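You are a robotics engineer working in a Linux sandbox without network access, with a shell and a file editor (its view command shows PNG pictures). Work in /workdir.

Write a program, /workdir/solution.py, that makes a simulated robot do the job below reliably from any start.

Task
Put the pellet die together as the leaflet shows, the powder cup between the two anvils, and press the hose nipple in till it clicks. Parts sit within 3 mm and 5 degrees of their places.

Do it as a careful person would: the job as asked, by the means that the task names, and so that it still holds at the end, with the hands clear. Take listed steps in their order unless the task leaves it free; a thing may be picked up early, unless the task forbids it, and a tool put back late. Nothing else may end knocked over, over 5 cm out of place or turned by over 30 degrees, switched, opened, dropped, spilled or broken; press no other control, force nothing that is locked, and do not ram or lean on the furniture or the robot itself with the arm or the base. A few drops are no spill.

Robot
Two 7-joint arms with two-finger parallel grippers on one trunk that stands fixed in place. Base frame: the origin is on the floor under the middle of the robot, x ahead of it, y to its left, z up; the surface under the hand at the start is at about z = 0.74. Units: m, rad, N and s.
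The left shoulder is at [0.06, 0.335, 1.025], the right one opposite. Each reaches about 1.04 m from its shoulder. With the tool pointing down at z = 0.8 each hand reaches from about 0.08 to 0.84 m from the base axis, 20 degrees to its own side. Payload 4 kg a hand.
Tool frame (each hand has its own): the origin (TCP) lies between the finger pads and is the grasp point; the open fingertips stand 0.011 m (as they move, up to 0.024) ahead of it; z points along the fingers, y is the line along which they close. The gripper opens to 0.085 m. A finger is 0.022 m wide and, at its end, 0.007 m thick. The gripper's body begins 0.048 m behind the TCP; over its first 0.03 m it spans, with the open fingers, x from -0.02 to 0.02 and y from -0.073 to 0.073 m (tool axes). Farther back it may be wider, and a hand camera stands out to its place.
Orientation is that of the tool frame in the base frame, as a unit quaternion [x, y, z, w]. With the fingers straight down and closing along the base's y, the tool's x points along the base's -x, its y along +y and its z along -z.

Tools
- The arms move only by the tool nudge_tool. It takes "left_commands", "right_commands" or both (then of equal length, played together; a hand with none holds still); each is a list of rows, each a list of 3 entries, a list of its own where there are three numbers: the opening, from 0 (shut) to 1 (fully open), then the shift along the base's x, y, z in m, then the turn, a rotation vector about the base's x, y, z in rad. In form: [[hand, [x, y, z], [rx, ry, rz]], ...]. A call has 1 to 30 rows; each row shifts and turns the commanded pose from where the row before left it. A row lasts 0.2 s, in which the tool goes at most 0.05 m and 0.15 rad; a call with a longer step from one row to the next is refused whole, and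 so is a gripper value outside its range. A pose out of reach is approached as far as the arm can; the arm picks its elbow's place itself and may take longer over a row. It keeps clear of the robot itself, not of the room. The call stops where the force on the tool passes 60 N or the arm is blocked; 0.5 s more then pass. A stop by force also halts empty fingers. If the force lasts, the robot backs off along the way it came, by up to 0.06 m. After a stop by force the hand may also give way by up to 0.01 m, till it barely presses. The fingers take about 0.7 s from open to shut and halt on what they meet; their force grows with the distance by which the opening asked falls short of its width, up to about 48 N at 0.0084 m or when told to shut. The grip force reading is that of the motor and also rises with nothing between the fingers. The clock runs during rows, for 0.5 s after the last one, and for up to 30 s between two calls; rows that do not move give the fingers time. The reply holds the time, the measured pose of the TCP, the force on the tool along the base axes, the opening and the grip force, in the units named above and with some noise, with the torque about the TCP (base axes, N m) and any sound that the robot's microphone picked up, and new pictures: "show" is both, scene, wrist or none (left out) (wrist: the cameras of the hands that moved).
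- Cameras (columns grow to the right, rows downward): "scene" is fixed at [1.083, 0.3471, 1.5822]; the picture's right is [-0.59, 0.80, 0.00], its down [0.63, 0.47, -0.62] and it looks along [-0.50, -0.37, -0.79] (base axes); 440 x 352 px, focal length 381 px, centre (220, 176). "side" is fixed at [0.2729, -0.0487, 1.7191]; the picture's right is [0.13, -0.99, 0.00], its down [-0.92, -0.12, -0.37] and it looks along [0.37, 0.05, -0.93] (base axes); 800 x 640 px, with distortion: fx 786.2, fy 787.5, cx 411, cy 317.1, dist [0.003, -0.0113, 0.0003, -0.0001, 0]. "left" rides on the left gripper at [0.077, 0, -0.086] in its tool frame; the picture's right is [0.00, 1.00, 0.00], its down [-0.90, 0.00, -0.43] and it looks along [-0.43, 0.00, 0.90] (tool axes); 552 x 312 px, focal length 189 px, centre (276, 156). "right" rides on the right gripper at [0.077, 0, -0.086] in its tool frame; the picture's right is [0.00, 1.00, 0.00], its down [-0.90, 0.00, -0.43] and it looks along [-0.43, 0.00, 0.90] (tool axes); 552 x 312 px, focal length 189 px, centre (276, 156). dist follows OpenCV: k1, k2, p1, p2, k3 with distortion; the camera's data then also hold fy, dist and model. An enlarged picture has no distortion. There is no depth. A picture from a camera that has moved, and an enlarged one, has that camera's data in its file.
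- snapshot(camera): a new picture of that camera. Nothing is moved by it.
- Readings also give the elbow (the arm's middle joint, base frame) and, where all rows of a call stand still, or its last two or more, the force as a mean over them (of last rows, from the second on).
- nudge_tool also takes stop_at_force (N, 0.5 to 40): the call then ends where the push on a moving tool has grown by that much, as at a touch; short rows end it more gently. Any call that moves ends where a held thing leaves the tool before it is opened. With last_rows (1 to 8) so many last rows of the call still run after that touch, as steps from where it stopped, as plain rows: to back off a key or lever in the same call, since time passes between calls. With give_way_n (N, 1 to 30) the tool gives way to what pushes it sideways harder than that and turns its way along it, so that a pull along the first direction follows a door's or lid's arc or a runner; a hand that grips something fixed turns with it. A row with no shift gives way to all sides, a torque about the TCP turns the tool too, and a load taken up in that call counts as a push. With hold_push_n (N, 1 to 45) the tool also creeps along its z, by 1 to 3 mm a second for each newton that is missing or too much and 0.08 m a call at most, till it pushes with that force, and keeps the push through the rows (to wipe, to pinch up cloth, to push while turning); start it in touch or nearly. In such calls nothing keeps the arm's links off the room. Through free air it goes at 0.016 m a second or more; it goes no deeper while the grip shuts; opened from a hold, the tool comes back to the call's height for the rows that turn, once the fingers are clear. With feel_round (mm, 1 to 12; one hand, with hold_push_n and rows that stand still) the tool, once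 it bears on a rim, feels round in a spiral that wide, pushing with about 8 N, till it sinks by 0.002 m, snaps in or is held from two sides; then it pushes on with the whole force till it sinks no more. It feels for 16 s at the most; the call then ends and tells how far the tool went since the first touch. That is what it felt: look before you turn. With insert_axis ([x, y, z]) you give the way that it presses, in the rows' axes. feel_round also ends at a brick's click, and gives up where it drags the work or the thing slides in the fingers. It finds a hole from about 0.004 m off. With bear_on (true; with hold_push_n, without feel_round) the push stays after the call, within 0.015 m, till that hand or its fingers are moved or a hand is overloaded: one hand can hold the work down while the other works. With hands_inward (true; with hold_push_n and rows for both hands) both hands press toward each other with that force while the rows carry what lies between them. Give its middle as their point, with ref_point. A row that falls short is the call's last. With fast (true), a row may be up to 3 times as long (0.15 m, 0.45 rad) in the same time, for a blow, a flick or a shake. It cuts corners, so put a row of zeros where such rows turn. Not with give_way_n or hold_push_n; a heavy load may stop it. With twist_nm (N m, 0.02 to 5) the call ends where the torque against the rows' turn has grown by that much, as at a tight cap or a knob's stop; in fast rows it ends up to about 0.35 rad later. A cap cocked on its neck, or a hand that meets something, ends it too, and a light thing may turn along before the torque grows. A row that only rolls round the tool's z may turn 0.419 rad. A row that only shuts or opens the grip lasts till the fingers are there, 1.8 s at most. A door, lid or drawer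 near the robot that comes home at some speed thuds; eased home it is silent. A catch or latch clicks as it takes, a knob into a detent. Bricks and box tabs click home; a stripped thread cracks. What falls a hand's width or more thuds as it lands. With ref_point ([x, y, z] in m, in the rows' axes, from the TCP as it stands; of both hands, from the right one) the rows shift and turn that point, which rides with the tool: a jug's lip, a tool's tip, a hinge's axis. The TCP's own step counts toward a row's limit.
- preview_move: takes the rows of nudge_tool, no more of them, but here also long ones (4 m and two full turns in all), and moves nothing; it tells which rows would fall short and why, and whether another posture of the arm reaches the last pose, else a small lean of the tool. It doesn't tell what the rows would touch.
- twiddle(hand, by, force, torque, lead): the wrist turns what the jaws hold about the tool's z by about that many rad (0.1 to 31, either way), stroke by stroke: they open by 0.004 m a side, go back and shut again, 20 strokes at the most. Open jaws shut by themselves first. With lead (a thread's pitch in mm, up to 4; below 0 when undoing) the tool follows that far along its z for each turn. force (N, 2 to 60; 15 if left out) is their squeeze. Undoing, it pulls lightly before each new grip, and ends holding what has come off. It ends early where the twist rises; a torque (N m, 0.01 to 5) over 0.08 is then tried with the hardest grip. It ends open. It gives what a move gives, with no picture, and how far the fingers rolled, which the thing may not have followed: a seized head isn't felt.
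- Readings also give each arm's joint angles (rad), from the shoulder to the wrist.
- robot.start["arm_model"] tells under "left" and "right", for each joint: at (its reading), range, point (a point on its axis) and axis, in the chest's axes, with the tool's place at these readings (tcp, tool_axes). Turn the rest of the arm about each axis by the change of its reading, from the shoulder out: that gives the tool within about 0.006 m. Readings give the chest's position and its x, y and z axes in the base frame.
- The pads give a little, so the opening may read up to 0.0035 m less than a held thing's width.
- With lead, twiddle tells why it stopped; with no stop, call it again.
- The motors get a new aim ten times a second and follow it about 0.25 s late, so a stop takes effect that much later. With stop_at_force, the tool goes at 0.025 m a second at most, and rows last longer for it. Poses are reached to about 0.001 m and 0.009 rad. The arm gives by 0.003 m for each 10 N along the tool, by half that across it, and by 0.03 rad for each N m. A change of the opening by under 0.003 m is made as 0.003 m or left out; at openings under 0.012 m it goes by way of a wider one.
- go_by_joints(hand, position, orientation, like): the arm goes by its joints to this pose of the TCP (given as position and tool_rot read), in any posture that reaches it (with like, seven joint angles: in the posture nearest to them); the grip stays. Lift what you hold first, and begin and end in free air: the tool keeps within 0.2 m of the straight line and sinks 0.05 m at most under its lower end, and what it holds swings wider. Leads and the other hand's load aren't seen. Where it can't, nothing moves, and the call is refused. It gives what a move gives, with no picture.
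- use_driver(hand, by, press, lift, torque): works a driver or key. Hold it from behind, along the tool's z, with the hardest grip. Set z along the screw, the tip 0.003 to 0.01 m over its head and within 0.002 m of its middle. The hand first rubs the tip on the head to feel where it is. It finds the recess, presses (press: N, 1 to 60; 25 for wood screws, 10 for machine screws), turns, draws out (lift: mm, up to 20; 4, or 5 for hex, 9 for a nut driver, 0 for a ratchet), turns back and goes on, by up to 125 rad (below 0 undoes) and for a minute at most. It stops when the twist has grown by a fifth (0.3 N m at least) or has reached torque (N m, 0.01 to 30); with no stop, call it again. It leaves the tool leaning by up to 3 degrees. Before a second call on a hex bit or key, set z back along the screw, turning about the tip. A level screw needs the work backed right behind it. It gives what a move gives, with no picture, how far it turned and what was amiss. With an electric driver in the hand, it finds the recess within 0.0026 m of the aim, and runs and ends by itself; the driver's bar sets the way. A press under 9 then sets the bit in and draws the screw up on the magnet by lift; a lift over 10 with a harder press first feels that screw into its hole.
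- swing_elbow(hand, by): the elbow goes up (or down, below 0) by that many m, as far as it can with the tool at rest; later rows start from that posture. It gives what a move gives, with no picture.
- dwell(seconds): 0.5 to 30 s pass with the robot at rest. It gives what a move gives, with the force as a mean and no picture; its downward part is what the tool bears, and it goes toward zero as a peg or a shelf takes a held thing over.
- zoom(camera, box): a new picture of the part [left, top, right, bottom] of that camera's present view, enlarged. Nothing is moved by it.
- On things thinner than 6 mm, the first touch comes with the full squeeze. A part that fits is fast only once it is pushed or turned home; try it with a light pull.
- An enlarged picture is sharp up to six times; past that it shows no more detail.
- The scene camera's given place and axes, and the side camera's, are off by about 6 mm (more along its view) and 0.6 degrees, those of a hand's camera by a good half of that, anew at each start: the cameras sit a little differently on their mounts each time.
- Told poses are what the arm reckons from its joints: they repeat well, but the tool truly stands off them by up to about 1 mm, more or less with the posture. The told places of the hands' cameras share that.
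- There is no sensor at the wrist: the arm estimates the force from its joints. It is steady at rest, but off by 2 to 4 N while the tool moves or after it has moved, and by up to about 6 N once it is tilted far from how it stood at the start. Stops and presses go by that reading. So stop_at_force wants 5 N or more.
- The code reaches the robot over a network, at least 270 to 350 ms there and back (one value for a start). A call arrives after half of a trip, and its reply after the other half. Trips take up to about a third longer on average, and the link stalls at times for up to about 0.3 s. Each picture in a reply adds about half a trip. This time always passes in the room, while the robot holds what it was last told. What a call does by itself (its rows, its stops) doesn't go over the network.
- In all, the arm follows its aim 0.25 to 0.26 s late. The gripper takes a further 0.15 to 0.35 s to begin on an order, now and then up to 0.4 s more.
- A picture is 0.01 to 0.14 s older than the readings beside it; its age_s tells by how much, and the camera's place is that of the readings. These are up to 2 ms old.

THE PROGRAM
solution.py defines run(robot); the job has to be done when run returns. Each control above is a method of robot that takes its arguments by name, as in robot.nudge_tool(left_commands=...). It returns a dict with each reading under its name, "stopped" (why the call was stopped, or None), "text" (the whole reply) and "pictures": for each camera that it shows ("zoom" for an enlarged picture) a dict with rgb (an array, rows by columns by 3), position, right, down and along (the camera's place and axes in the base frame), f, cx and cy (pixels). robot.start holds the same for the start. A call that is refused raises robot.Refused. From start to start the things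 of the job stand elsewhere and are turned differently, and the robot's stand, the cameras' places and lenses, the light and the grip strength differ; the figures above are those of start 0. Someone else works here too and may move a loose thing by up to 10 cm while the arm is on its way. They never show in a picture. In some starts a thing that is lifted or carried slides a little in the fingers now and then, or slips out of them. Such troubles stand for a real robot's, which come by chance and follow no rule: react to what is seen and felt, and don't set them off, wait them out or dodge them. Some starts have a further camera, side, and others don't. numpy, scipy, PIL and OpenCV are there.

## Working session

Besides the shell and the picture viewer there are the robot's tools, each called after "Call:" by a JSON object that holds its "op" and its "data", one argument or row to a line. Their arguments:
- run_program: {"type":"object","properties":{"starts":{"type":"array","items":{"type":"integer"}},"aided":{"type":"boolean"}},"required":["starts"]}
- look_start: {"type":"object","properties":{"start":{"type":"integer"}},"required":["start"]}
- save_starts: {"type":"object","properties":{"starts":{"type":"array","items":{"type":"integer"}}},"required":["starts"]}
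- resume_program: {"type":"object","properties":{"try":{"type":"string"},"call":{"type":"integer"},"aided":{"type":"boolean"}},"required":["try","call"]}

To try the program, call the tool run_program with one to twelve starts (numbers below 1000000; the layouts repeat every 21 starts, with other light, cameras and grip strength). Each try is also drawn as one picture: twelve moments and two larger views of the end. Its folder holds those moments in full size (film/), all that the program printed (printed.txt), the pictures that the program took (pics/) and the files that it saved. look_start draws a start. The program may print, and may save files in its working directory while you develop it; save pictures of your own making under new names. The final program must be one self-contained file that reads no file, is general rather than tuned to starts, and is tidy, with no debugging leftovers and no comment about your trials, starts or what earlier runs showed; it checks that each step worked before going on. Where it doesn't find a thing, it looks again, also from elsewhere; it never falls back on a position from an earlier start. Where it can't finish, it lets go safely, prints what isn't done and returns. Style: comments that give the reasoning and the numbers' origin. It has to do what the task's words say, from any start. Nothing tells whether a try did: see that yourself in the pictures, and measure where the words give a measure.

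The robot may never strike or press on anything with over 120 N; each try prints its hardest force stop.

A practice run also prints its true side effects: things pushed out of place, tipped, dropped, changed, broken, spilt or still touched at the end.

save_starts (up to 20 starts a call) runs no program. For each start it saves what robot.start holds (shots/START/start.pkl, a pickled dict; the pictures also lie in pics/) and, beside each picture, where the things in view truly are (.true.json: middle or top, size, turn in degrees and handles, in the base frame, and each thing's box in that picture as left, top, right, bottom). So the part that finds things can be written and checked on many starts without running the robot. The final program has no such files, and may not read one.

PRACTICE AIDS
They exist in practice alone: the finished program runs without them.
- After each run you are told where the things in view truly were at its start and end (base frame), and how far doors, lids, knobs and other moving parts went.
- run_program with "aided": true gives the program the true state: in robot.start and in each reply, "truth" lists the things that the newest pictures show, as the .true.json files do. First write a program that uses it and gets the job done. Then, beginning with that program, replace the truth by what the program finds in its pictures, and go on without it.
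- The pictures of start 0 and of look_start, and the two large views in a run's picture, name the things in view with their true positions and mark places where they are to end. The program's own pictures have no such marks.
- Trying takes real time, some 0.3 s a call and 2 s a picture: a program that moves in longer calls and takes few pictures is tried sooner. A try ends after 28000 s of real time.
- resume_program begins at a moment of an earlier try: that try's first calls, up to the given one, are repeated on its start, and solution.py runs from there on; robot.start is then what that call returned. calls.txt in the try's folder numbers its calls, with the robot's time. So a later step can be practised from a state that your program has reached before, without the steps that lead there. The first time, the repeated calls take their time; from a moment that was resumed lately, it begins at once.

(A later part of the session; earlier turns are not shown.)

Call:
{"op": "run_program", "data": {
  "starts": [42,43,44,45,46,47,48,49,50,51,52],
  "aided": true
}}

```text
start 42: the program ran to its end; ended at 62 s after 46 calls; force stops 0; side effects: none; picture: runs/006_start42/film.png
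truly, at the start (base frame, m): die base middle [0.648, 0.042, 0.758], turned -94.0 degrees; base seal middle [0.662, 0.28, 0.756], turned -77.0 degrees; die sleeve middle [0.543, 0.169, 0.769], turned 107.0 degrees; sealing collar middle [0.633, 0.341, 0.751], turned -68.0 degrees; die anvil middle [0.655, -0.158, 0.753], turned -90.0 degrees; die anvil middle [0.715, -0.235, 0.753], turned -90.0 degrees; garnet powder cup middle [0.648, -0.235, 0.752], turned -90.0 degrees; die plunger middle [0.888, -0.215, 0.765], turned 54.0 degrees; hose nipple middle [0.715, -0.16, 0.77], turned -90.0 degrees; anvil board middle [0.71, -0.2, 0.75], turned -90.0 degrees
truly, at the end (base frame, m): die base middle [0.648, 0.042, 0.758], turned -94.0 degrees; base seal middle [0.662, 0.28, 0.756], turned -77.0 degrees; die sleeve middle [0.543, 0.169, 0.769], turned 107.0 degrees; sealing collar middle [0.633, 0.341, 0.751], turned -68.0 degrees; die anvil middle [0.655, -0.158, 0.753], turned -90.0 degrees; die anvil middle [0.715, -0.235, 0.753], turned -90.0 degrees; garnet powder cup middle [0.648, -0.235, 0.752], turned -90.0 degrees; die plunger middle [0.888, -0.215, 0.765], turned 54.0 degrees; hose nipple middle [0.715, -0.16, 0.77], turned -90.0 degrees; anvil board middle [0.71, -0.2, 0.75], turned -90.0 degrees; sleeve board middle [0.706, 0.323, 0.747], turned -77.0 degrees; leaflet middle [0.973, 0.044, 0.873], turned -92.0 degrees
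clock: 10.2
left_position: [0.5003, 0.22, 1.0601]
left_tool_rot: [0.966, 0.001, 0.257, -0.003]
left_contact_force: [-2.9, 1.2, -0.5]
left_torque: [-0.12, -0.49, -0.04]
left_opening: 0.0853
left_grip_force: 0.0
left_joint angles: [1.723, 0.389, 1.798, 1.944, -0.522, 0.801, 0.262]
left_elbow: [0.048, 0.1639, 1.4119]
right_position: [0.4998, -0.1412, 1.0598]
right_tool_rot: [0.966, 0.002, 0.257, 0.003]
right_contact_force: [3.1, 1.1, -0.6]
right_torque: [-0.25, 0.26, -0.34]
right_opening: 0.0853
right_grip_force: 0.1
right_joint angles: [1.672, 0.717, 1.878, 1.85, -0.846, 1.059, 0.36]
right_elbow: [0.045, -0.049, 1.3381]
right joints allow a turn about the tool's z of: [3.665, -3.665]
chest position: [-0.0, 0.0001, 1.0247]
chest axes: [[1.0, 0.0, 0.0], [0.0, 1.0, 0.0], [0.0, 0.0, 1.0]]

start 43: the program crashed; ended at 42 s after 30 calls; force stops 0; side effects: none; picture: runs/006_start43/film.png
truly, at the start (base frame, m): die base middle [0.71, -0.08, 0.758], turned -101.0 degrees; base seal middle [0.7, 0.171, 0.756], turned -77.0 degrees; die sleeve middle [0.827, 0.033, 0.769], turned -129.0 degrees; sealing collar middle [0.771, 0.322, 0.745], turned -11.0 degrees; die anvil middle [0.684, -0.262, 0.753], turned -87.0 degrees; die anvil middle [0.748, -0.336, 0.753], turned -87.0 degrees; garnet powder cup middle [0.681, -0.34, 0.752], turned -87.0 degrees; die plunger middle [0.831, -0.132, 0.765], turned -79.0 degrees; hose nipple middle [0.744, -0.261, 0.77], turned -87.0 degrees; anvil board middle [0.741, -0.301, 0.75], turned -87.0 degrees
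truly, at the end (base frame, m): die base middle [0.71, -0.08, 0.758], turned -101.0 degrees; base seal middle [0.7, 0.171, 0.756], turned -77.0 degrees; die sleeve middle [0.827, 0.033, 0.769], turned -129.0 degrees; sealing collar middle [0.771, 0.322, 0.745], turned -11.0 degrees; die anvil middle [0.684, -0.262, 0.753], turned -87.0 degrees; die anvil middle [0.748, -0.336, 0.753], turned -87.0 degrees; garnet powder cup middle [0.681, -0.34, 0.752], turned -87.0 degrees; die plunger middle [0.831, -0.132, 0.765], turned -79.0 degrees; hose nipple middle [0.744, -0.261, 0.77], turned -87.0 degrees; anvil board middle [0.741, -0.301, 0.75], turned -87.0 degrees; sleeve board middle [0.744, 0.214, 0.747], turned -77.0 degrees
ar as the arm can: row 1 (row 1: joint 6, 7 at its end (1 is at the shoulder); short by 0.018 m and 0.122 rad)']
clock: 8.7
left_position: [0.5004, 0.2208, 1.0601]
left_tool_rot: [0.966, -0.001, 0.257, -0.001]
left_contact_force: [-2.8, -0.9, 0.0]
left_torque: [0.33, -0.5, -0.1]
left_opening: 0.0851
left_grip_force: 0.1
left_joint angles: [1.784, 0.251, 1.717, 1.944, -0.278, 0.726, 0.037]
left_elbow: [0.049, 0.2191, 1.4311]
right_position: [0.5079, -0.416, 0.9921]
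right_tool_rot: [0.552, 0.834, 0.003, 0.001]
right_contact_force: [-0.6, 0.1, -1.0]
right_torque: [0.06, -0.11, -0.11]
right_opening: 0.0851
right_grip_force: 0.0
right_joint angles: [0.506, 1.225, 2.08, 1.569, -1.187, 2.051, -3.063]
right_elbow: [0.415, -0.1501, 1.162]
right hand out of reach, approached as far as the arm can: row 1 (row 1: joint 6, 7 at its end (1 is at the shoulder); short by 0.018 m and 0.122 rad)
right joints allow a turn about the tool's z of: [0.0, -6.283]
chest position: [-0.0001, -0.0001, 1.0249]
chest axes: [[1.0, 0.0, 0.0], [0.0, 1.0, 0.0], [0.0, 0.0, 1.0]]
  ! None ['right hand out of reach, approached as far as the arm can: row 1 (row 1: joint 6, 7 at its end (1 is at the shoulder); short by 0.028 m and 0.122 rad)']
  ! None ['right hand out of reach, approached as far as the arm can: row 1 (row 1: joint 6, 7 at its end (1 is at the shoulder); short by 0.029 m and 0.122 rad)']
Traceback (most recent call last):
  File "solution.py", line 87, in run
    for n,k,z in (('die plunger',0,5),('hose nipple',0,6),('die anvil',0,5),('garnet powder cup',0,5),('die base',0,2.)): look(R,n,k,z)
                                                                                                                          ~~~~^^^^^^^^^
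  File "solution.py", line 84, in look
    rec('near '+n,A,A.zoom(P,z))
                    ~~~~~~^^^^^
  File "solution.py", line 40, in zoom
    return s.robot.zoom(camera=s.side,box=[u-276/z,v-156/z,u+276/z,v+156/z])
           ~~~~~~~~~~~~^^^^^^^^^^^^^^^^^^^^^^^^^^^^^^^^^^^^^^^^^^^^^^^^^^^^^
Refused: -15.915602084954099 is not a number from 0 to 312

start 44: the program ran to its end; ended at 62 s after 46 calls; force stops 0; side effects: none; picture: runs/006_start44/film.png
truly, at the start (base frame, m): die base middle [0.727, 0.058, 0.758], turned -81.0 degrees; base seal middle [0.709, 0.309, 0.756], turned -93.0 degrees; die sleeve middle [0.691, 0.189, 0.769], turned 179.0 degrees; sealing collar middle [0.618, 0.22, 0.745], turned -90.0 degrees; die anvil middle [0.727, -0.101, 0.753], turned 60.0 degrees; die anvil middle [0.77, -0.188, 0.753], turned -91.0 degrees; garnet powder cup middle [0.703, -0.187, 0.752], turned -91.0 degrees; die plunger middle [0.556, -0.034, 0.765], turned -121.0 degrees; hose nipple middle [0.771, -0.113, 0.77], turned -91.0 degrees; anvil board middle [0.765, -0.153, 0.75], turned -91.0 degrees
truly, at the end (base frame, m): die base middle [0.727, 0.058, 0.758], turned -81.0 degrees; base seal middle [0.709, 0.309, 0.756], turned -93.0 degrees; die sleeve middle [0.691, 0.189, 0.769], turned 179.0 degrees; sealing collar middle [0.618, 0.22, 0.745], turned -90.0 degrees; die anvil middle [0.727, -0.101, 0.753], turned 60.0 degrees; die anvil middle [0.77, -0.188, 0.753], turned -91.0 degrees; garnet powder cup middle [0.703, -0.187, 0.752], turned -91.0 degrees; die plunger middle [0.556, -0.034, 0.765], turned -121.0 degrees; hose nipple middle [0.771, -0.113, 0.77], turned -91.0 degrees; anvil board middle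 [0.765, -0.153, 0.75], turned -91.0 degrees; leaflet middle [0.997, 0.079, 0.873], turned -87.0 degrees; sleeve board middle [0.763, 0.338, 0.747], turned -93.0 degrees
clock: 9.8
left_position: [0.5002, 0.2201, 1.0607]
left_tool_rot: [0.966, -0.003, 0.259, -0.002]
left_contact_force: [0.2, -2.1, 1.0]
left_torque: [0.33, 0.09, 0.02]
left_opening: 0.0853
left_grip_force: 0.1
left_joint angles: [1.74, 0.365, 1.794, 1.948, -0.49, 0.784, 0.241]
left_elbow: [0.0471, 0.1741, 1.416]
right_position: [0.5, -0.1409, 1.0599]
right_tool_rot: [0.966, 0.001, 0.259, 0.0]
right_contact_force: [-1.6, 1.1, 0.6]
right_torque: [-0.22, -0.14, -0.22]
right_opening: 0.0853
right_grip_force: 0.2
right_joint angles: [1.623, 0.827, 1.97, 1.855, -0.974, 1.182, 0.463]
right_elbow: [0.058, -0.0162, 1.305]
right joints allow a turn about the tool's z of: [3.665, -3.665]
chest position: [-0.0002, -0.0002, 1.0247]
chest axes: [[1.0, 0.0, 0.0001], [0.0, 1.0, 0.0], [-0.0001, 0.0, 1.0]]

start 45: the program ran to its end; ended at 72 s after 46 calls; force stops 0; side effects: none; picture: runs/006_start45/film.png
truly, at the start (base frame, m): die base middle [0.713, 0.034, 0.758], turned -67.0 degrees; base seal middle [0.652, 0.225, 0.756], turned -84.0 degrees; die sleeve middle [0.619, 0.434, 0.769], turned 176.0 degrees; sealing collar middle [0.793, 0.237, 0.751], turned -135.0 degrees; die anvil middle [0.655, -0.158, 0.753], turned -90.0 degrees; die anvil middle [0.715, -0.235, 0.753], turned -90.0 degrees; garnet powder cup middle [0.66, -0.226, 0.752], turned -54.0 degrees; die plunger middle [0.593, -0.032, 0.765], turned 129.0 degrees; hose nipple middle [0.715, -0.16, 0.77], turned -90.0 degrees; sleeve board middle [0.701, 0.262, 0.747], turned -84.0 degrees; anvil board middle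 [0.71, -0.2, 0.75], turned -90.0 degrees
truly, at the end (base frame, m): die base middle [0.713, 0.034, 0.758], turned -67.0 degrees; base seal middle [0.652, 0.225, 0.756], turned -84.0 degrees; die sleeve middle [0.619, 0.434, 0.769], turned 176.0 degrees; sealing collar middle [0.793, 0.237, 0.751], turned -135.0 degrees; die anvil middle [0.655, -0.158, 0.753], turned -90.0 degrees; die anvil middle [0.715, -0.235, 0.753], turned -90.0 degrees; garnet powder cup middle [0.66, -0.226, 0.752], turned -54.0 degrees; die plunger middle [0.593, -0.032, 0.765], turned 129.0 degrees; hose nipple middle [0.715, -0.16, 0.77], turned -90.0 degrees; anvil board middle [0.71, -0.2, 0.75], turned -90.0 degrees; sleeve board middle [0.701, 0.262, 0.747], turned -84.0 degrees; leaflet middle [0.98, 0.01, 0.873], turned -84.0 degrees
clock: 10.3
left_position: [0.5001, 0.2205, 1.0599]
left_tool_rot: [0.966, -0.003, 0.259, -0.002]
left_contact_force: [-0.3, 0.3, -0.9]
left_torque: [0.05, 0.03, -0.07]
left_opening: 0.0851
left_grip_force: 0.1
left_joint angles: [1.742, 0.358, 1.787, 1.948, -0.476, 0.777, 0.229]
left_elbow: [0.0471, 0.1769, 1.4169]
right_position: [0.5001, -0.1409, 1.0592]
right_tool_rot: [0.967, -0.001, 0.254, 0.001]
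right_contact_force: [1.4, -1.2, 1.8]
right_torque: [0.44, 0.23, -0.02]
right_opening: 0.0851
right_grip_force: 0.1
right_joint angles: [1.703, 0.314, 1.452, 1.845, -0.211, 0.77, -0.223]
right_elbow: [0.0531, -0.194, 1.4229]
right joints allow a turn about the tool's z of: [3.665, -3.665]
chest position: [-0.0001, -0.0002, 1.0247]
chest axes: [[1.0, 0.0, 0.0], [0.0, 1.0, 0.0], [0.0, 0.0, 1.0]]

start 46: the program ran to its end; ended at 68 s after 46 calls; force stops 0; side effects: none; picture: runs/006_start46/film.png
truly, at the start (base frame, m): die base middle [0.696, 0.068, 0.758], turned -105.0 degrees; base seal middle [0.709, 0.34, 0.756], turned -99.0 degrees; die sleeve middle [0.665, 0.216, 0.769], turned 144.0 degrees; sealing collar middle [0.686, 0.417, 0.751], turned 104.0 degrees; die anvil middle [0.705, -0.108, 0.753], turned -90.0 degrees; die anvil middle [0.765, -0.185, 0.753], turned -90.0 degrees; garnet powder cup middle [0.679, -0.179, 0.752], turned 103.0 degrees; die plunger middle [0.811, 0.048, 0.765], turned 121.0 degrees; hose nipple middle [0.765, -0.11, 0.77], turned -90.0 degrees; sleeve board middle [0.766, 0.364, 0.747], turned -99.0 degrees; anvil board middle [0.76, -0.15, 0.75], turned -90.0 degrees
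truly, at the end (base frame, m): die base middle [0.696, 0.068, 0.758], turned -105.0 degrees; base seal middle [0.709, 0.34, 0.756], turned -99.0 degrees; die sleeve middle [0.665, 0.216, 0.769], turned 144.0 degrees; sealing collar middle [0.686, 0.417, 0.751], turned 104.0 degrees; die anvil middle [0.705, -0.108, 0.753], turned -90.0 degrees; die anvil middle [0.765, -0.185, 0.753], turned -90.0 degrees; garnet powder cup middle [0.679, -0.179, 0.752], turned 103.0 degrees; die plunger middle [0.811, 0.048, 0.765], turned 121.0 degrees; hose nipple middle [0.765, -0.11, 0.77], turned -90.0 degrees; anvil board middle [0.76, -0.15, 0.75], turned -90.0 degrees; sleeve board middle [0.766, 0.364, 0.747], turned -99.0 degrees; leaflet middle [1.036, 0.13, 0.873], turned -89.0 degrees
clock: 9.9
left_position: [0.4999, 0.2196, 1.0596]
left_tool_rot: [0.967, 0.001, 0.255, -0.001]
left_contact_force: [2.1, 2.1, -1.4]
left_torque: [-0.52, 0.06, -0.11]
left_opening: 0.0851
left_grip_force: 0.0
left_joint angles: [1.651, 0.524, 1.876, 1.941, -0.724, 0.922, 0.452]
left_elbow: [0.056, 0.1137, 1.3862]
right_position: [0.5001, -0.1409, 1.0605]
right_tool_rot: [0.966, 0.002, 0.257, 0.0]
right_contact_force: [-0.8, -0.2, 0.0]
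right_torque: [-0.25, -0.41, -0.38]
right_opening: 0.0851
right_grip_force: 0.0
right_joint angles: [1.714, 0.588, 1.77, 1.85, -0.689, 0.937, 0.222]
right_elbow: [0.039, -0.092, 1.3719]
right joints allow a turn about the tool's z of: [3.665, -3.665]
chest position: [-0.0, -0.0001, 1.0246]
chest axes: [[1.0, 0.0, 0.0], [0.0, 1.0, 0.0], [0.0, 0.0, 1.0]]

start 47: the program ran to its end; ended at 65 s after 46 calls; force stops 0; side effects: none; picture: runs/006_start47/film.png
truly, at the start (base frame, m): die base middle [0.712, -0.081, 0.758], turned -78.0 degrees; base seal middle [0.659, 0.191, 0.756], turned -92.0 degrees; die sleeve middle [0.774, 0.311, 0.773], turned 141.0 degrees; sealing collar middle [0.588, 0.213, 0.748], turned 164.0 degrees; die anvil middle [0.646, -0.272, 0.753], turned -77.0 degrees; die anvil middle [0.722, -0.333, 0.753], turned -77.0 degrees; garnet powder cup middle [0.642, -0.343, 0.752], turned 19.0 degrees; die plunger middle [0.529, -0.227, 0.765], turned 83.0 degrees; hose nipple middle [0.705, -0.26, 0.77], turned -77.0 degrees; anvil board middle [0.71, -0.3, 0.75], turned -77.0 degrees; sleeve board middle [0.713, 0.221, 0.747], turned -92.0 degrees
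truly, at the end (base frame, m): die base middle [0.712, -0.081, 0.758], turned -78.0 degrees; base seal middle [0.659, 0.191, 0.756], turned -92.0 degrees; die sleeve middle [0.774, 0.311, 0.773], turned 141.0 degrees; sealing collar middle [0.588, 0.213, 0.748], turned 164.0 degrees; die anvil middle [0.646, -0.272, 0.753], turned -77.0 degrees; die anvil middle [0.722, -0.333, 0.753], turned -77.0 degrees; garnet powder cup middle [0.642, -0.343, 0.752], turned 19.0 degrees; die plunger middle [0.529, -0.227, 0.765], turned 83.0 degrees; hose nipple middle [0.705, -0.26, 0.77], turned -77.0 degrees; anvil board middle [0.71, -0.3, 0.75], turned -77.0 degrees; leaflet middle [0.987, -0.071, 0.873], turned -92.0 degrees; sleeve board middle [0.713, 0.221, 0.747], turned -92.0 degrees
clock: 10.3
left_position: [0.4996, 0.22, 1.0595]
left_tool_rot: [0.966, -0.002, 0.26, -0.002]
left_contact_force: [-0.1, 0.5, 0.5]
left_torque: [0.02, -0.01, 0.08]
left_opening: 0.0853
left_grip_force: 0.1
left_joint angles: [1.749, 0.353, 1.785, 1.951, -0.464, 0.77, 0.215]
left_elbow: [0.046, 0.179, 1.417]
right_position: [0.4998, -0.1403, 1.0601]
right_tool_rot: [0.966, 0.0, 0.259, 0.001]
right_contact_force: [0.4, -1.0, 2.5]
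right_torque: [-0.02, 0.04, -0.24]
right_opening: 0.0853
right_grip_force: 0.2
right_joint angles: [1.553, 0.183, 1.145, 1.852, 0.086, 0.74, -0.504]
right_elbow: [0.071, -0.2479, 1.437]
right joints allow a turn about the tool's z of: [3.665, -3.84]
chest position: [-0.0001, 0.0, 1.0249]
chest axes: [[1.0, 0.0, -0.0001], [0.0, 1.0, 0.0], [0.0001, 0.0, 1.0]]

start 48: the program ran to its end; ended at 62 s after 46 calls; force stops 0; side effects: none; picture: runs/006_start48/film.png
truly, at the start (base frame, m): die base middle [0.722, 0.028, 0.758], turned -110.0 degrees; base seal middle [0.644, 0.27, 0.756], turned -95.0 degrees; die sleeve middle [0.576, 0.141, 0.769], turned 165.0 degrees; sealing collar middle [0.808, 0.309, 0.751], turned -139.0 degrees; die anvil middle [0.653, -0.139, 0.753], turned -111.0 degrees; die anvil middle [0.681, -0.233, 0.753], turned -111.0 degrees; garnet powder cup middle [0.619, -0.209, 0.752], turned -111.0 degrees; die plunger middle [0.67, 0.167, 0.765], turned -34.0 degrees; hose nipple middle [0.709, -0.163, 0.77], turned -111.0 degrees; anvil board middle [0.689, -0.198, 0.75], turned -111.0 degrees; sleeve board middle [0.699, 0.297, 0.747], turned -95.0 degrees
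truly, at the end (base frame, m): die base middle [0.722, 0.028, 0.758], turned -110.0 degrees; base seal middle [0.644, 0.27, 0.756], turned -95.0 degrees; die sleeve middle [0.576, 0.141, 0.769], turned 165.0 degrees; sealing collar middle [0.808, 0.309, 0.751], turned -139.0 degrees; die anvil middle [0.653, -0.139, 0.753], turned -111.0 degrees; die anvil middle [0.681, -0.233, 0.753], turned -111.0 degrees; garnet powder cup middle [0.619, -0.209, 0.752], turned -111.0 degrees; die plunger middle [0.67, 0.167, 0.765], turned -34.0 degrees; hose nipple middle [0.709, -0.163, 0.77], turned -111.0 degrees; anvil board middle [0.689, -0.198, 0.75], turned -111.0 degrees; leaflet middle [0.983, 0.051, 0.873], turned -93.0 degrees; sleeve board middle [0.699, 0.297, 0.747], turned -95.0 degrees
clock: 9.5
left_position: [0.5004, 0.2207, 1.0597]
left_tool_rot: [0.966, -0.001, 0.257, -0.002]
left_contact_force: [-0.8, -0.9, 0.1]
left_torque: [-0.02, -0.12, 0.06]
left_opening: 0.0852
left_grip_force: 0.0
left_joint angles: [1.724, 0.382, 1.796, 1.944, -0.517, 0.798, 0.264]
left_elbow: [0.0482, 0.167, 1.413]
right_position: [0.5004, -0.1406, 1.0593]
right_tool_rot: [0.967, 0.0, 0.255, 0.001]
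right_contact_force: [-2.8, 2.4, 1.2]
right_torque: [-0.33, -0.38, -0.14]
right_opening: 0.0852
right_grip_force: 0.1
right_joint angles: [1.667, 0.717, 1.873, 1.848, -0.848, 1.061, 0.356]
right_elbow: [0.0469, -0.0489, 1.338]
right joints allow a turn about the tool's z of: [3.665, -3.665]
chest position: [-0.0001, 0.0, 1.0249]
chest axes: [[1.0, 0.0, 0.0], [0.0, 1.0, 0.0], [0.0, 0.0, 1.0]]

start 49: the program ran to its end; ended at 64 s after 46 calls; force stops 0; side effects: none; picture: runs/006_start49/film.png
truly, at the start (base frame, m): die base middle [0.679, 0.026, 0.758], turned -106.0 degrees; base seal middle [0.614, 0.281, 0.756], turned -99.0 degrees; die sleeve middle [0.797, 0.15, 0.769], turned -65.0 degrees; sealing collar middle [0.789, 0.39, 0.745], turned 142.0 degrees; die anvil middle [0.651, -0.171, 0.753], turned 59.0 degrees; die anvil middle [0.715, -0.235, 0.753], turned -90.0 degrees; garnet powder cup middle [0.648, -0.235, 0.752], turned -90.0 degrees; die plunger middle [0.527, -0.193, 0.765], turned -160.0 degrees; hose nipple middle [0.715, -0.16, 0.77], turned -90.0 degrees; sleeve board middle [0.671, 0.304, 0.747], turned -99.0 degrees; anvil board middle [0.71, -0.2, 0.75], turned -90.0 degrees
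truly, at the end (base frame, m): die base middle [0.679, 0.026, 0.758], turned -106.0 degrees; base seal middle [0.614, 0.281, 0.756], turned -99.0 degrees; die sleeve middle [0.797, 0.15, 0.769], turned -65.0 degrees; sealing collar middle [0.789, 0.39, 0.745], turned 142.0 degrees; die anvil middle [0.651, -0.171, 0.753], turned 59.0 degrees; die anvil middle [0.715, -0.235, 0.753], turned -90.0 degrees; garnet powder cup middle [0.648, -0.235, 0.752], turned -90.0 degrees; die plunger middle [0.527, -0.193, 0.765], turned -160.0 degrees; hose nipple middle [0.715, -0.16, 0.77], turned -90.0 degrees; anvil board middle [0.71, -0.2, 0.75], turned -90.0 degrees; sleeve board middle [0.671, 0.304, 0.747], turned -99.0 degrees; leaflet middle [0.997, 0.013, 0.873], turned -92.0 degrees
clock: 9.9
left_position: [0.4998, 0.2204, 1.0592]
left_tool_rot: [0.966, -0.004, 0.257, 0.002]
left_contact_force: [0.6, -2.1, -1.3]
left_torque: [0.27, 0.04, -0.16]
left_opening: 0.0853
left_grip_force: 0.0
left_joint angles: [1.641, 0.539, 1.894, 1.948, -0.763, 0.935, 0.501]
left_elbow: [0.058, 0.109, 1.383]
right_position: [0.5003, -0.1414, 1.0599]
right_tool_rot: [0.965, 0.001, 0.261, 0.001]
right_contact_force: [1.3, 2.3, -0.6]
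right_torque: [-0.38, 0.21, -0.15]
right_opening: 0.0853
right_grip_force: 0.1
right_joint angles: [1.721, 0.595, 1.78, 1.861, -0.7, 0.927, 0.23]
right_elbow: [0.0371, -0.09, 1.37]
right joints allow a turn about the tool's z of: [3.665, -3.665]
chest position: [-0.0, -0.0, 1.025]
chest axes: [[1.0, 0.0, 0.0], [0.0, 1.0, 0.0], [0.0, 0.0, 1.0]]

start 50: the program ran to its end; ended at 68 s after 46 calls; force stops 0; side effects: none; picture: runs/006_start50/film.png
truly, at the start (base frame, m): die base middle [0.655, -0.011, 0.758], turned -61.0 degrees; base seal middle [0.674, 0.196, 0.756], turned -96.0 degrees; die sleeve middle [0.538, 0.119, 0.769], turned 159.0 degrees; sealing collar middle [0.787, 0.369, 0.745], turned -87.0 degrees; die anvil middle [0.639, -0.191, 0.753], turned -152.0 degrees; die anvil middle [0.7, -0.287, 0.753], turned -95.0 degrees; garnet powder cup middle [0.633, -0.282, 0.752], turned -95.0 degrees; die plunger middle [0.779, -0.025, 0.765], turned -60.0 degrees; hose nipple middle [0.706, -0.212, 0.77], turned -95.0 degrees; sleeve board middle [0.729, 0.223, 0.747], turned -96.0 degrees; anvil board middle [0.698, -0.252, 0.75], turned -95.0 degrees
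truly, at the end (base frame, m): die base middle [0.655, -0.011, 0.758], turned -61.0 degrees; base seal middle [0.674, 0.196, 0.756], turned -96.0 degrees; die sleeve middle [0.538, 0.119, 0.769], turned 159.0 degrees; sealing collar middle [0.787, 0.369, 0.745], turned -87.0 degrees; die anvil middle [0.639, -0.191, 0.753], turned -152.0 degrees; die anvil middle [0.7, -0.287, 0.753], turned -95.0 degrees; garnet powder cup middle [0.633, -0.282, 0.752], turned -95.0 degrees; die plunger middle [0.779, -0.025, 0.765], turned -60.0 degrees; hose nipple middle [0.706, -0.212, 0.77], turned -95.0 degrees; anvil board middle [0.698, -0.252, 0.75], turned -95.0 degrees; sleeve board middle [0.729, 0.223, 0.747], turned -96.0 degrees; leaflet middle [0.979, 0.033, 0.873], turned -86.0 degrees
clock: 10.9
left_position: [0.5002, 0.2202, 1.0599]
left_tool_rot: [0.966, -0.005, 0.257, 0.0]
left_contact_force: [4.1, -0.4, -0.3]
left_torque: [0.13, 0.48, 0.16]
left_opening: 0.0853
left_grip_force: 0.1
left_joint angles: [1.717, 0.398, 1.808, 1.946, -0.55, 0.812, 0.302]
left_elbow: [0.049, 0.1609, 1.41]
right_position: [0.5, -0.1386, 1.0594]
right_tool_rot: [0.966, -0.002, 0.259, 0.003]
right_contact_force: [0.8, 1.1, -0.7]
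right_torque: [-0.17, 0.23, -0.25]
right_opening: 0.0853
right_grip_force: 0.0
right_joint angles: [1.333, 0.145, 0.853, 1.843, 0.209, 0.754, -0.635]
right_elbow: [0.0832, -0.268, 1.4401]
right joints allow a turn about the tool's z of: [3.665, -3.84]
chest position: [0.0, 0.0, 1.0247]
chest axes: [[1.0, 0.0, 0.0], [0.0, 1.0, 0.0], [0.0, 0.0, 1.0]]

start 51: the program ran to its end; ended at 65 s after 46 calls; force stops 0; side effects: none; picture: runs/006_start51/film.png
truly, at the start (base frame, m): die base middle [0.685, 0.053, 0.758], turned -93.0 degrees; base seal middle [0.648, 0.254, 0.756], turned -91.0 degrees; die sleeve middle [0.778, 0.234, 0.775], turned -133.0 degrees; sealing collar middle [0.616, 0.43, 0.745], turned 13.0 degrees; die anvil middle [0.644, -0.154, 0.753], turned 92.0 degrees; die anvil middle [0.697, -0.236, 0.753], turned -84.0 degrees; garnet powder cup middle [0.631, -0.243, 0.752], turned -84.0 degrees; die plunger middle [0.784, -0.246, 0.771], turned -100.0 degrees; hose nipple middle [0.689, -0.161, 0.77], turned -84.0 degrees; anvil board middle [0.689, -0.201, 0.75], turned -84.0 degrees
truly, at the end (base frame, m): die base middle [0.685, 0.053, 0.758], turned -93.0 degrees; base seal middle [0.648, 0.254, 0.756], turned -91.0 degrees; die sleeve middle [0.778, 0.234, 0.775], turned -133.0 degrees; sealing collar middle [0.616, 0.43, 0.745], turned 13.0 degrees; die anvil middle [0.644, -0.154, 0.753], turned 92.0 degrees; die anvil middle [0.697, -0.236, 0.753], turned -84.0 degrees; garnet powder cup middle [0.631, -0.243, 0.752], turned -84.0 degrees; die plunger middle [0.784, -0.246, 0.771], turned -100.0 degrees; hose nipple middle [0.689, -0.161, 0.77], turned -84.0 degrees; sleeve board middle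 [0.701, 0.285, 0.747], turned -91.0 degrees; anvil board middle [0.689, -0.201, 0.75], turned -84.0 degrees; leaflet middle [0.952, 0.029, 0.873], turned -93.0 degrees
clock: 10.2
left_position: [0.5003, 0.2202, 1.0594]
left_tool_rot: [0.966, -0.001, 0.258, 0.001]
left_contact_force: [-2.3, -1.3, -1.7]
left_torque: [0.01, -0.39, 0.07]
left_opening: 0.0852
left_grip_force: 0.0
left_joint angles: [1.712, 0.405, 1.812, 1.948, -0.565, 0.813, 0.307]
left_elbow: [0.049, 0.1581, 1.4089]
right_position: [0.5001, -0.1403, 1.06]
right_tool_rot: [0.966, 0.0, 0.26, 0.002]
right_contact_force: [0.9, -3.5, -0.8]
right_torque: [0.45, 0.11, 0.43]
right_opening: 0.0852
right_grip_force: 0.0
right_joint angles: [1.618, 0.213, 1.244, 1.852, 0.019, 0.737, -0.442]
right_elbow: [0.065, -0.235, 1.4351]
right joints allow a turn about the tool's z of: [3.665, -3.665]
chest position: [-0.0002, -0.0001, 1.0248]
chest axes: [[1.0, 0.0, 0.0], [0.0, 1.0, 0.0], [0.0, 0.0, 1.0]]

start 52: the program ran to its end; ended at 61 s after 46 calls; force stops 0; side effects: none; picture: runs/006_start52/film.png
truly, at the start (base frame, m): die base middle [0.694, 0.143, 0.758], turned -88.0 degrees; base seal middle [0.632, 0.377, 0.756], turned -88.0 degrees; die sleeve middle [0.797, 0.102, 0.769], turned 41.0 degrees; sealing collar middle [0.556, 0.239, 0.745], turned -87.0 degrees; die anvil middle [0.655, -0.058, 0.753], turned -90.0 degrees; die anvil middle [0.715, -0.135, 0.753], turned -90.0 degrees; garnet powder cup middle [0.648, -0.135, 0.752], turned -90.0 degrees; die plunger middle [0.577, -0.255, 0.765], turned 145.0 degrees; hose nipple middle [0.715, -0.06, 0.77], turned -90.0 degrees; anvil board middle [0.71, -0.1, 0.75], turned -90.0 degrees
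truly, at the end (base frame, m): die base middle [0.694, 0.143, 0.758], turned -88.0 degrees; base seal middle [0.632, 0.377, 0.756], turned -88.0 degrees; die sleeve middle [0.797, 0.102, 0.769], turned 41.0 degrees; sealing collar middle [0.556, 0.239, 0.745], turned -87.0 degrees; die anvil middle [0.655, -0.058, 0.753], turned -90.0 degrees; die anvil middle [0.715, -0.135, 0.753], turned -90.0 degrees; garnet powder cup middle [0.648, -0.135, 0.752], turned -90.0 degrees; die plunger middle [0.577, -0.255, 0.765], turned 145.0 degrees; hose nipple middle [0.715, -0.06, 0.77], turned -90.0 degrees; anvil board middle [0.71, -0.1, 0.75], turned -90.0 degrees; leaflet middle [0.974, 0.138, 0.873], turned -92.0 degrees; sleeve board middle [0.683, 0.411, 0.747], turned -88.0 degrees
clock: 9.7
left_position: [0.4991, 0.2198, 1.0602]
left_tool_rot: [0.967, -0.004, 0.255, -0.003]
left_contact_force: [-1.1, 0.6, -0.1]
left_torque: [0.07, -0.34, -0.01]
left_opening: 0.0851
left_grip_force: 0.0
left_joint angles: [1.714, 0.408, 1.81, 1.939, -0.552, 0.826, 0.3]
left_elbow: [0.049, 0.1569, 1.4089]
right_position: [0.5002, -0.1404, 1.0603]
right_tool_rot: [0.966, 0.003, 0.26, 0.001]
right_contact_force: [0.4, -1.9, 0.6]
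right_torque: [0.3, 0.0, 0.21]
right_opening: 0.0851
right_grip_force: 0.1
right_joint angles: [1.646, 0.784, 1.936, 1.855, -0.93, 1.127, 0.429]
right_elbow: [0.0512, -0.028, 1.3191]
right joints allow a turn about the tool's z of: [3.665, -3.665]
chest position: [-0.0001, -0.0001, 1.0247]
chest axes: [[1.0, 0.0, 0.0], [0.0, 1.0, 0.0], [0.0, 0.0, 1.0]]
```

```bash
cd /workdir; ls runs runs/*start42
```

```text
runs:
003_start4
004_start4
005_start4
006_start42
006_start43
006_start44
006_start45
006_start46
006_start47
006_start48
006_start49
006_start50
006_start51
006_start52

runs/006_start42:
calls.txt
film
film.png
log.pkl
pics
printed.txt
solution.py
```

```bash
cd /workdir; cat > ld.py <<'E'
import pickle,glob,numpy as np
from PIL import Image
np.set_printoptions(precision=4,suppress=True,linewidth=200)
def logs(pat='runs/006_*'):
    for f in sorted(glob.glob(pat+'/log.pkl')):
        yield f.split('/')[1],pickle.load(open(f,'rb'))
def mont(ims,cols,out='v/a.png',sc=1):
    ims=[Image.fromarray(np.ascontiguousarray(i)) for i in ims]
    if sc!=1: ims=[i.resize((int(i.width*sc),int(i.height*sc)),Image.LANCZOS) for i in ims]
    w=max(i.width for i in ims);h=max(i.height for i in ims)
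    M=Image.new('RGB',(w*cols,h*((len(ims)+cols-1)//cols)))
    for k,i in enumerate(ims): M.paste(i,((k%cols)*w,(k//cols)*h))
    M.save(out)
E
python3 - <<'E'
from ld import *
L=list(logs())
mont([e['pic']['rgb'] for n,d in L[:6] for e in d['log'] if e['tag']=='survey'],3,'v/a.png')
mont([e['pic']['rgb'] for n,d in L[:6] for e in d['log'] if e['tag']=='fingers'],4,'v/b.png',.7)
E
```

```text
(no output)
```

View /workdir/v/a.png

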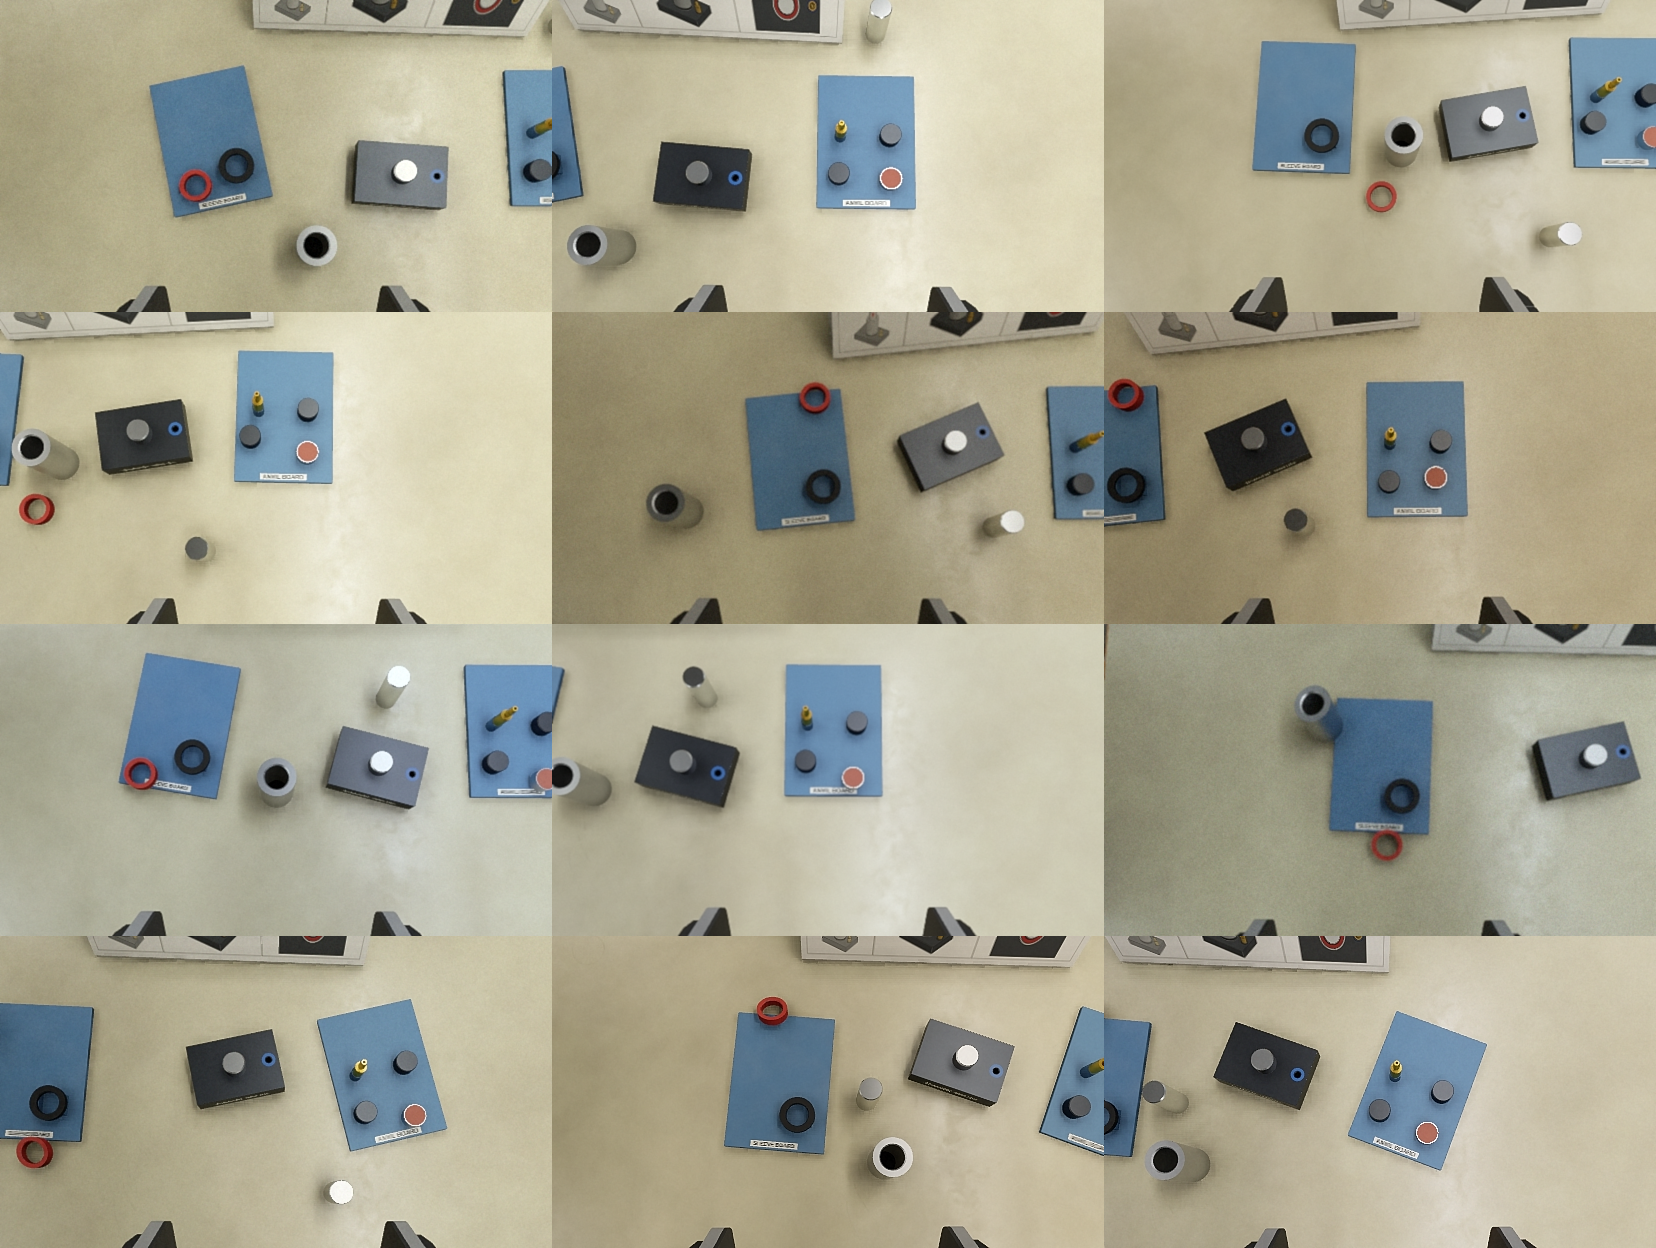

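View /workdir/v/b.png

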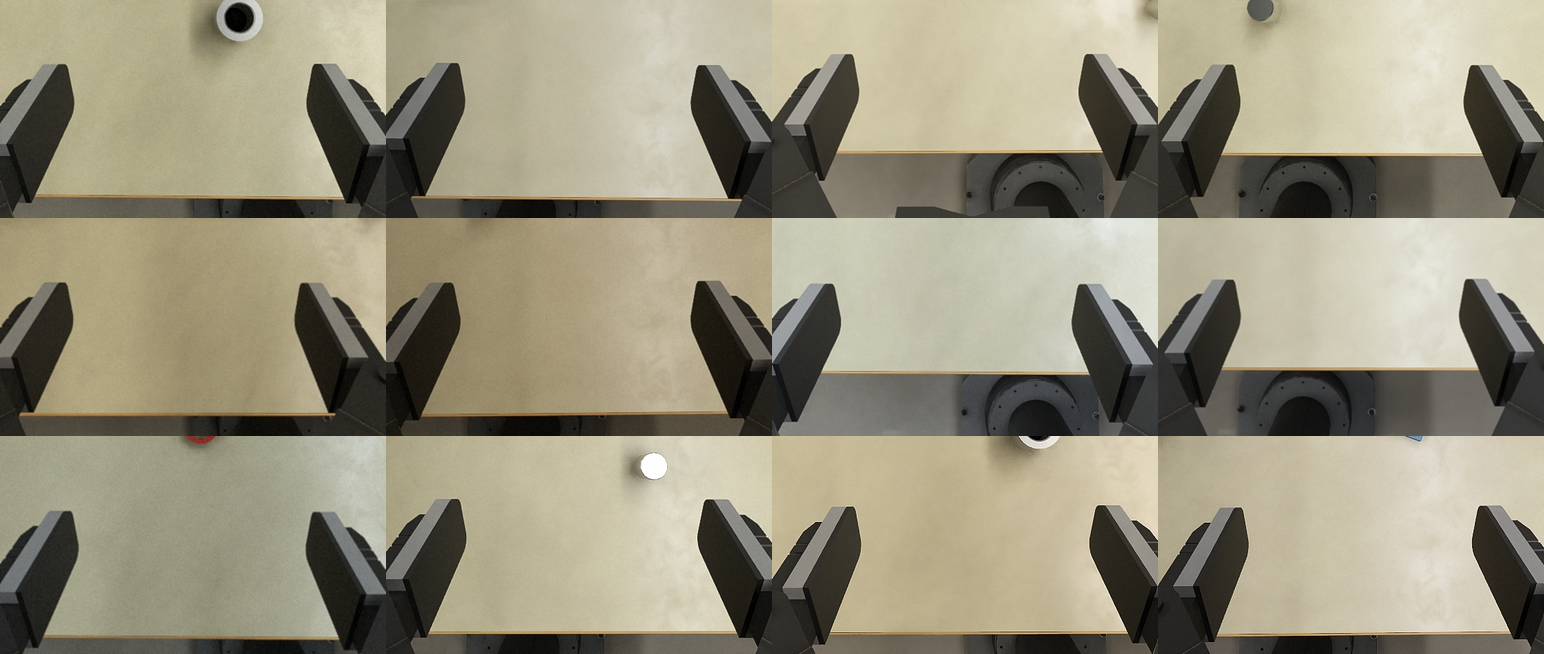

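```bash
cd /workdir; python3 - <<'E'
from ld import *
L=list(logs())
mont([e['pic']['rgb'][:,100:452] for n,d in [L[i] for i in (0,1,2,4,5,8)] for e in d['log'] if e['tag'].startswith('near')],9,'v/a.png',.6)
E
```

```text
(no output)
```

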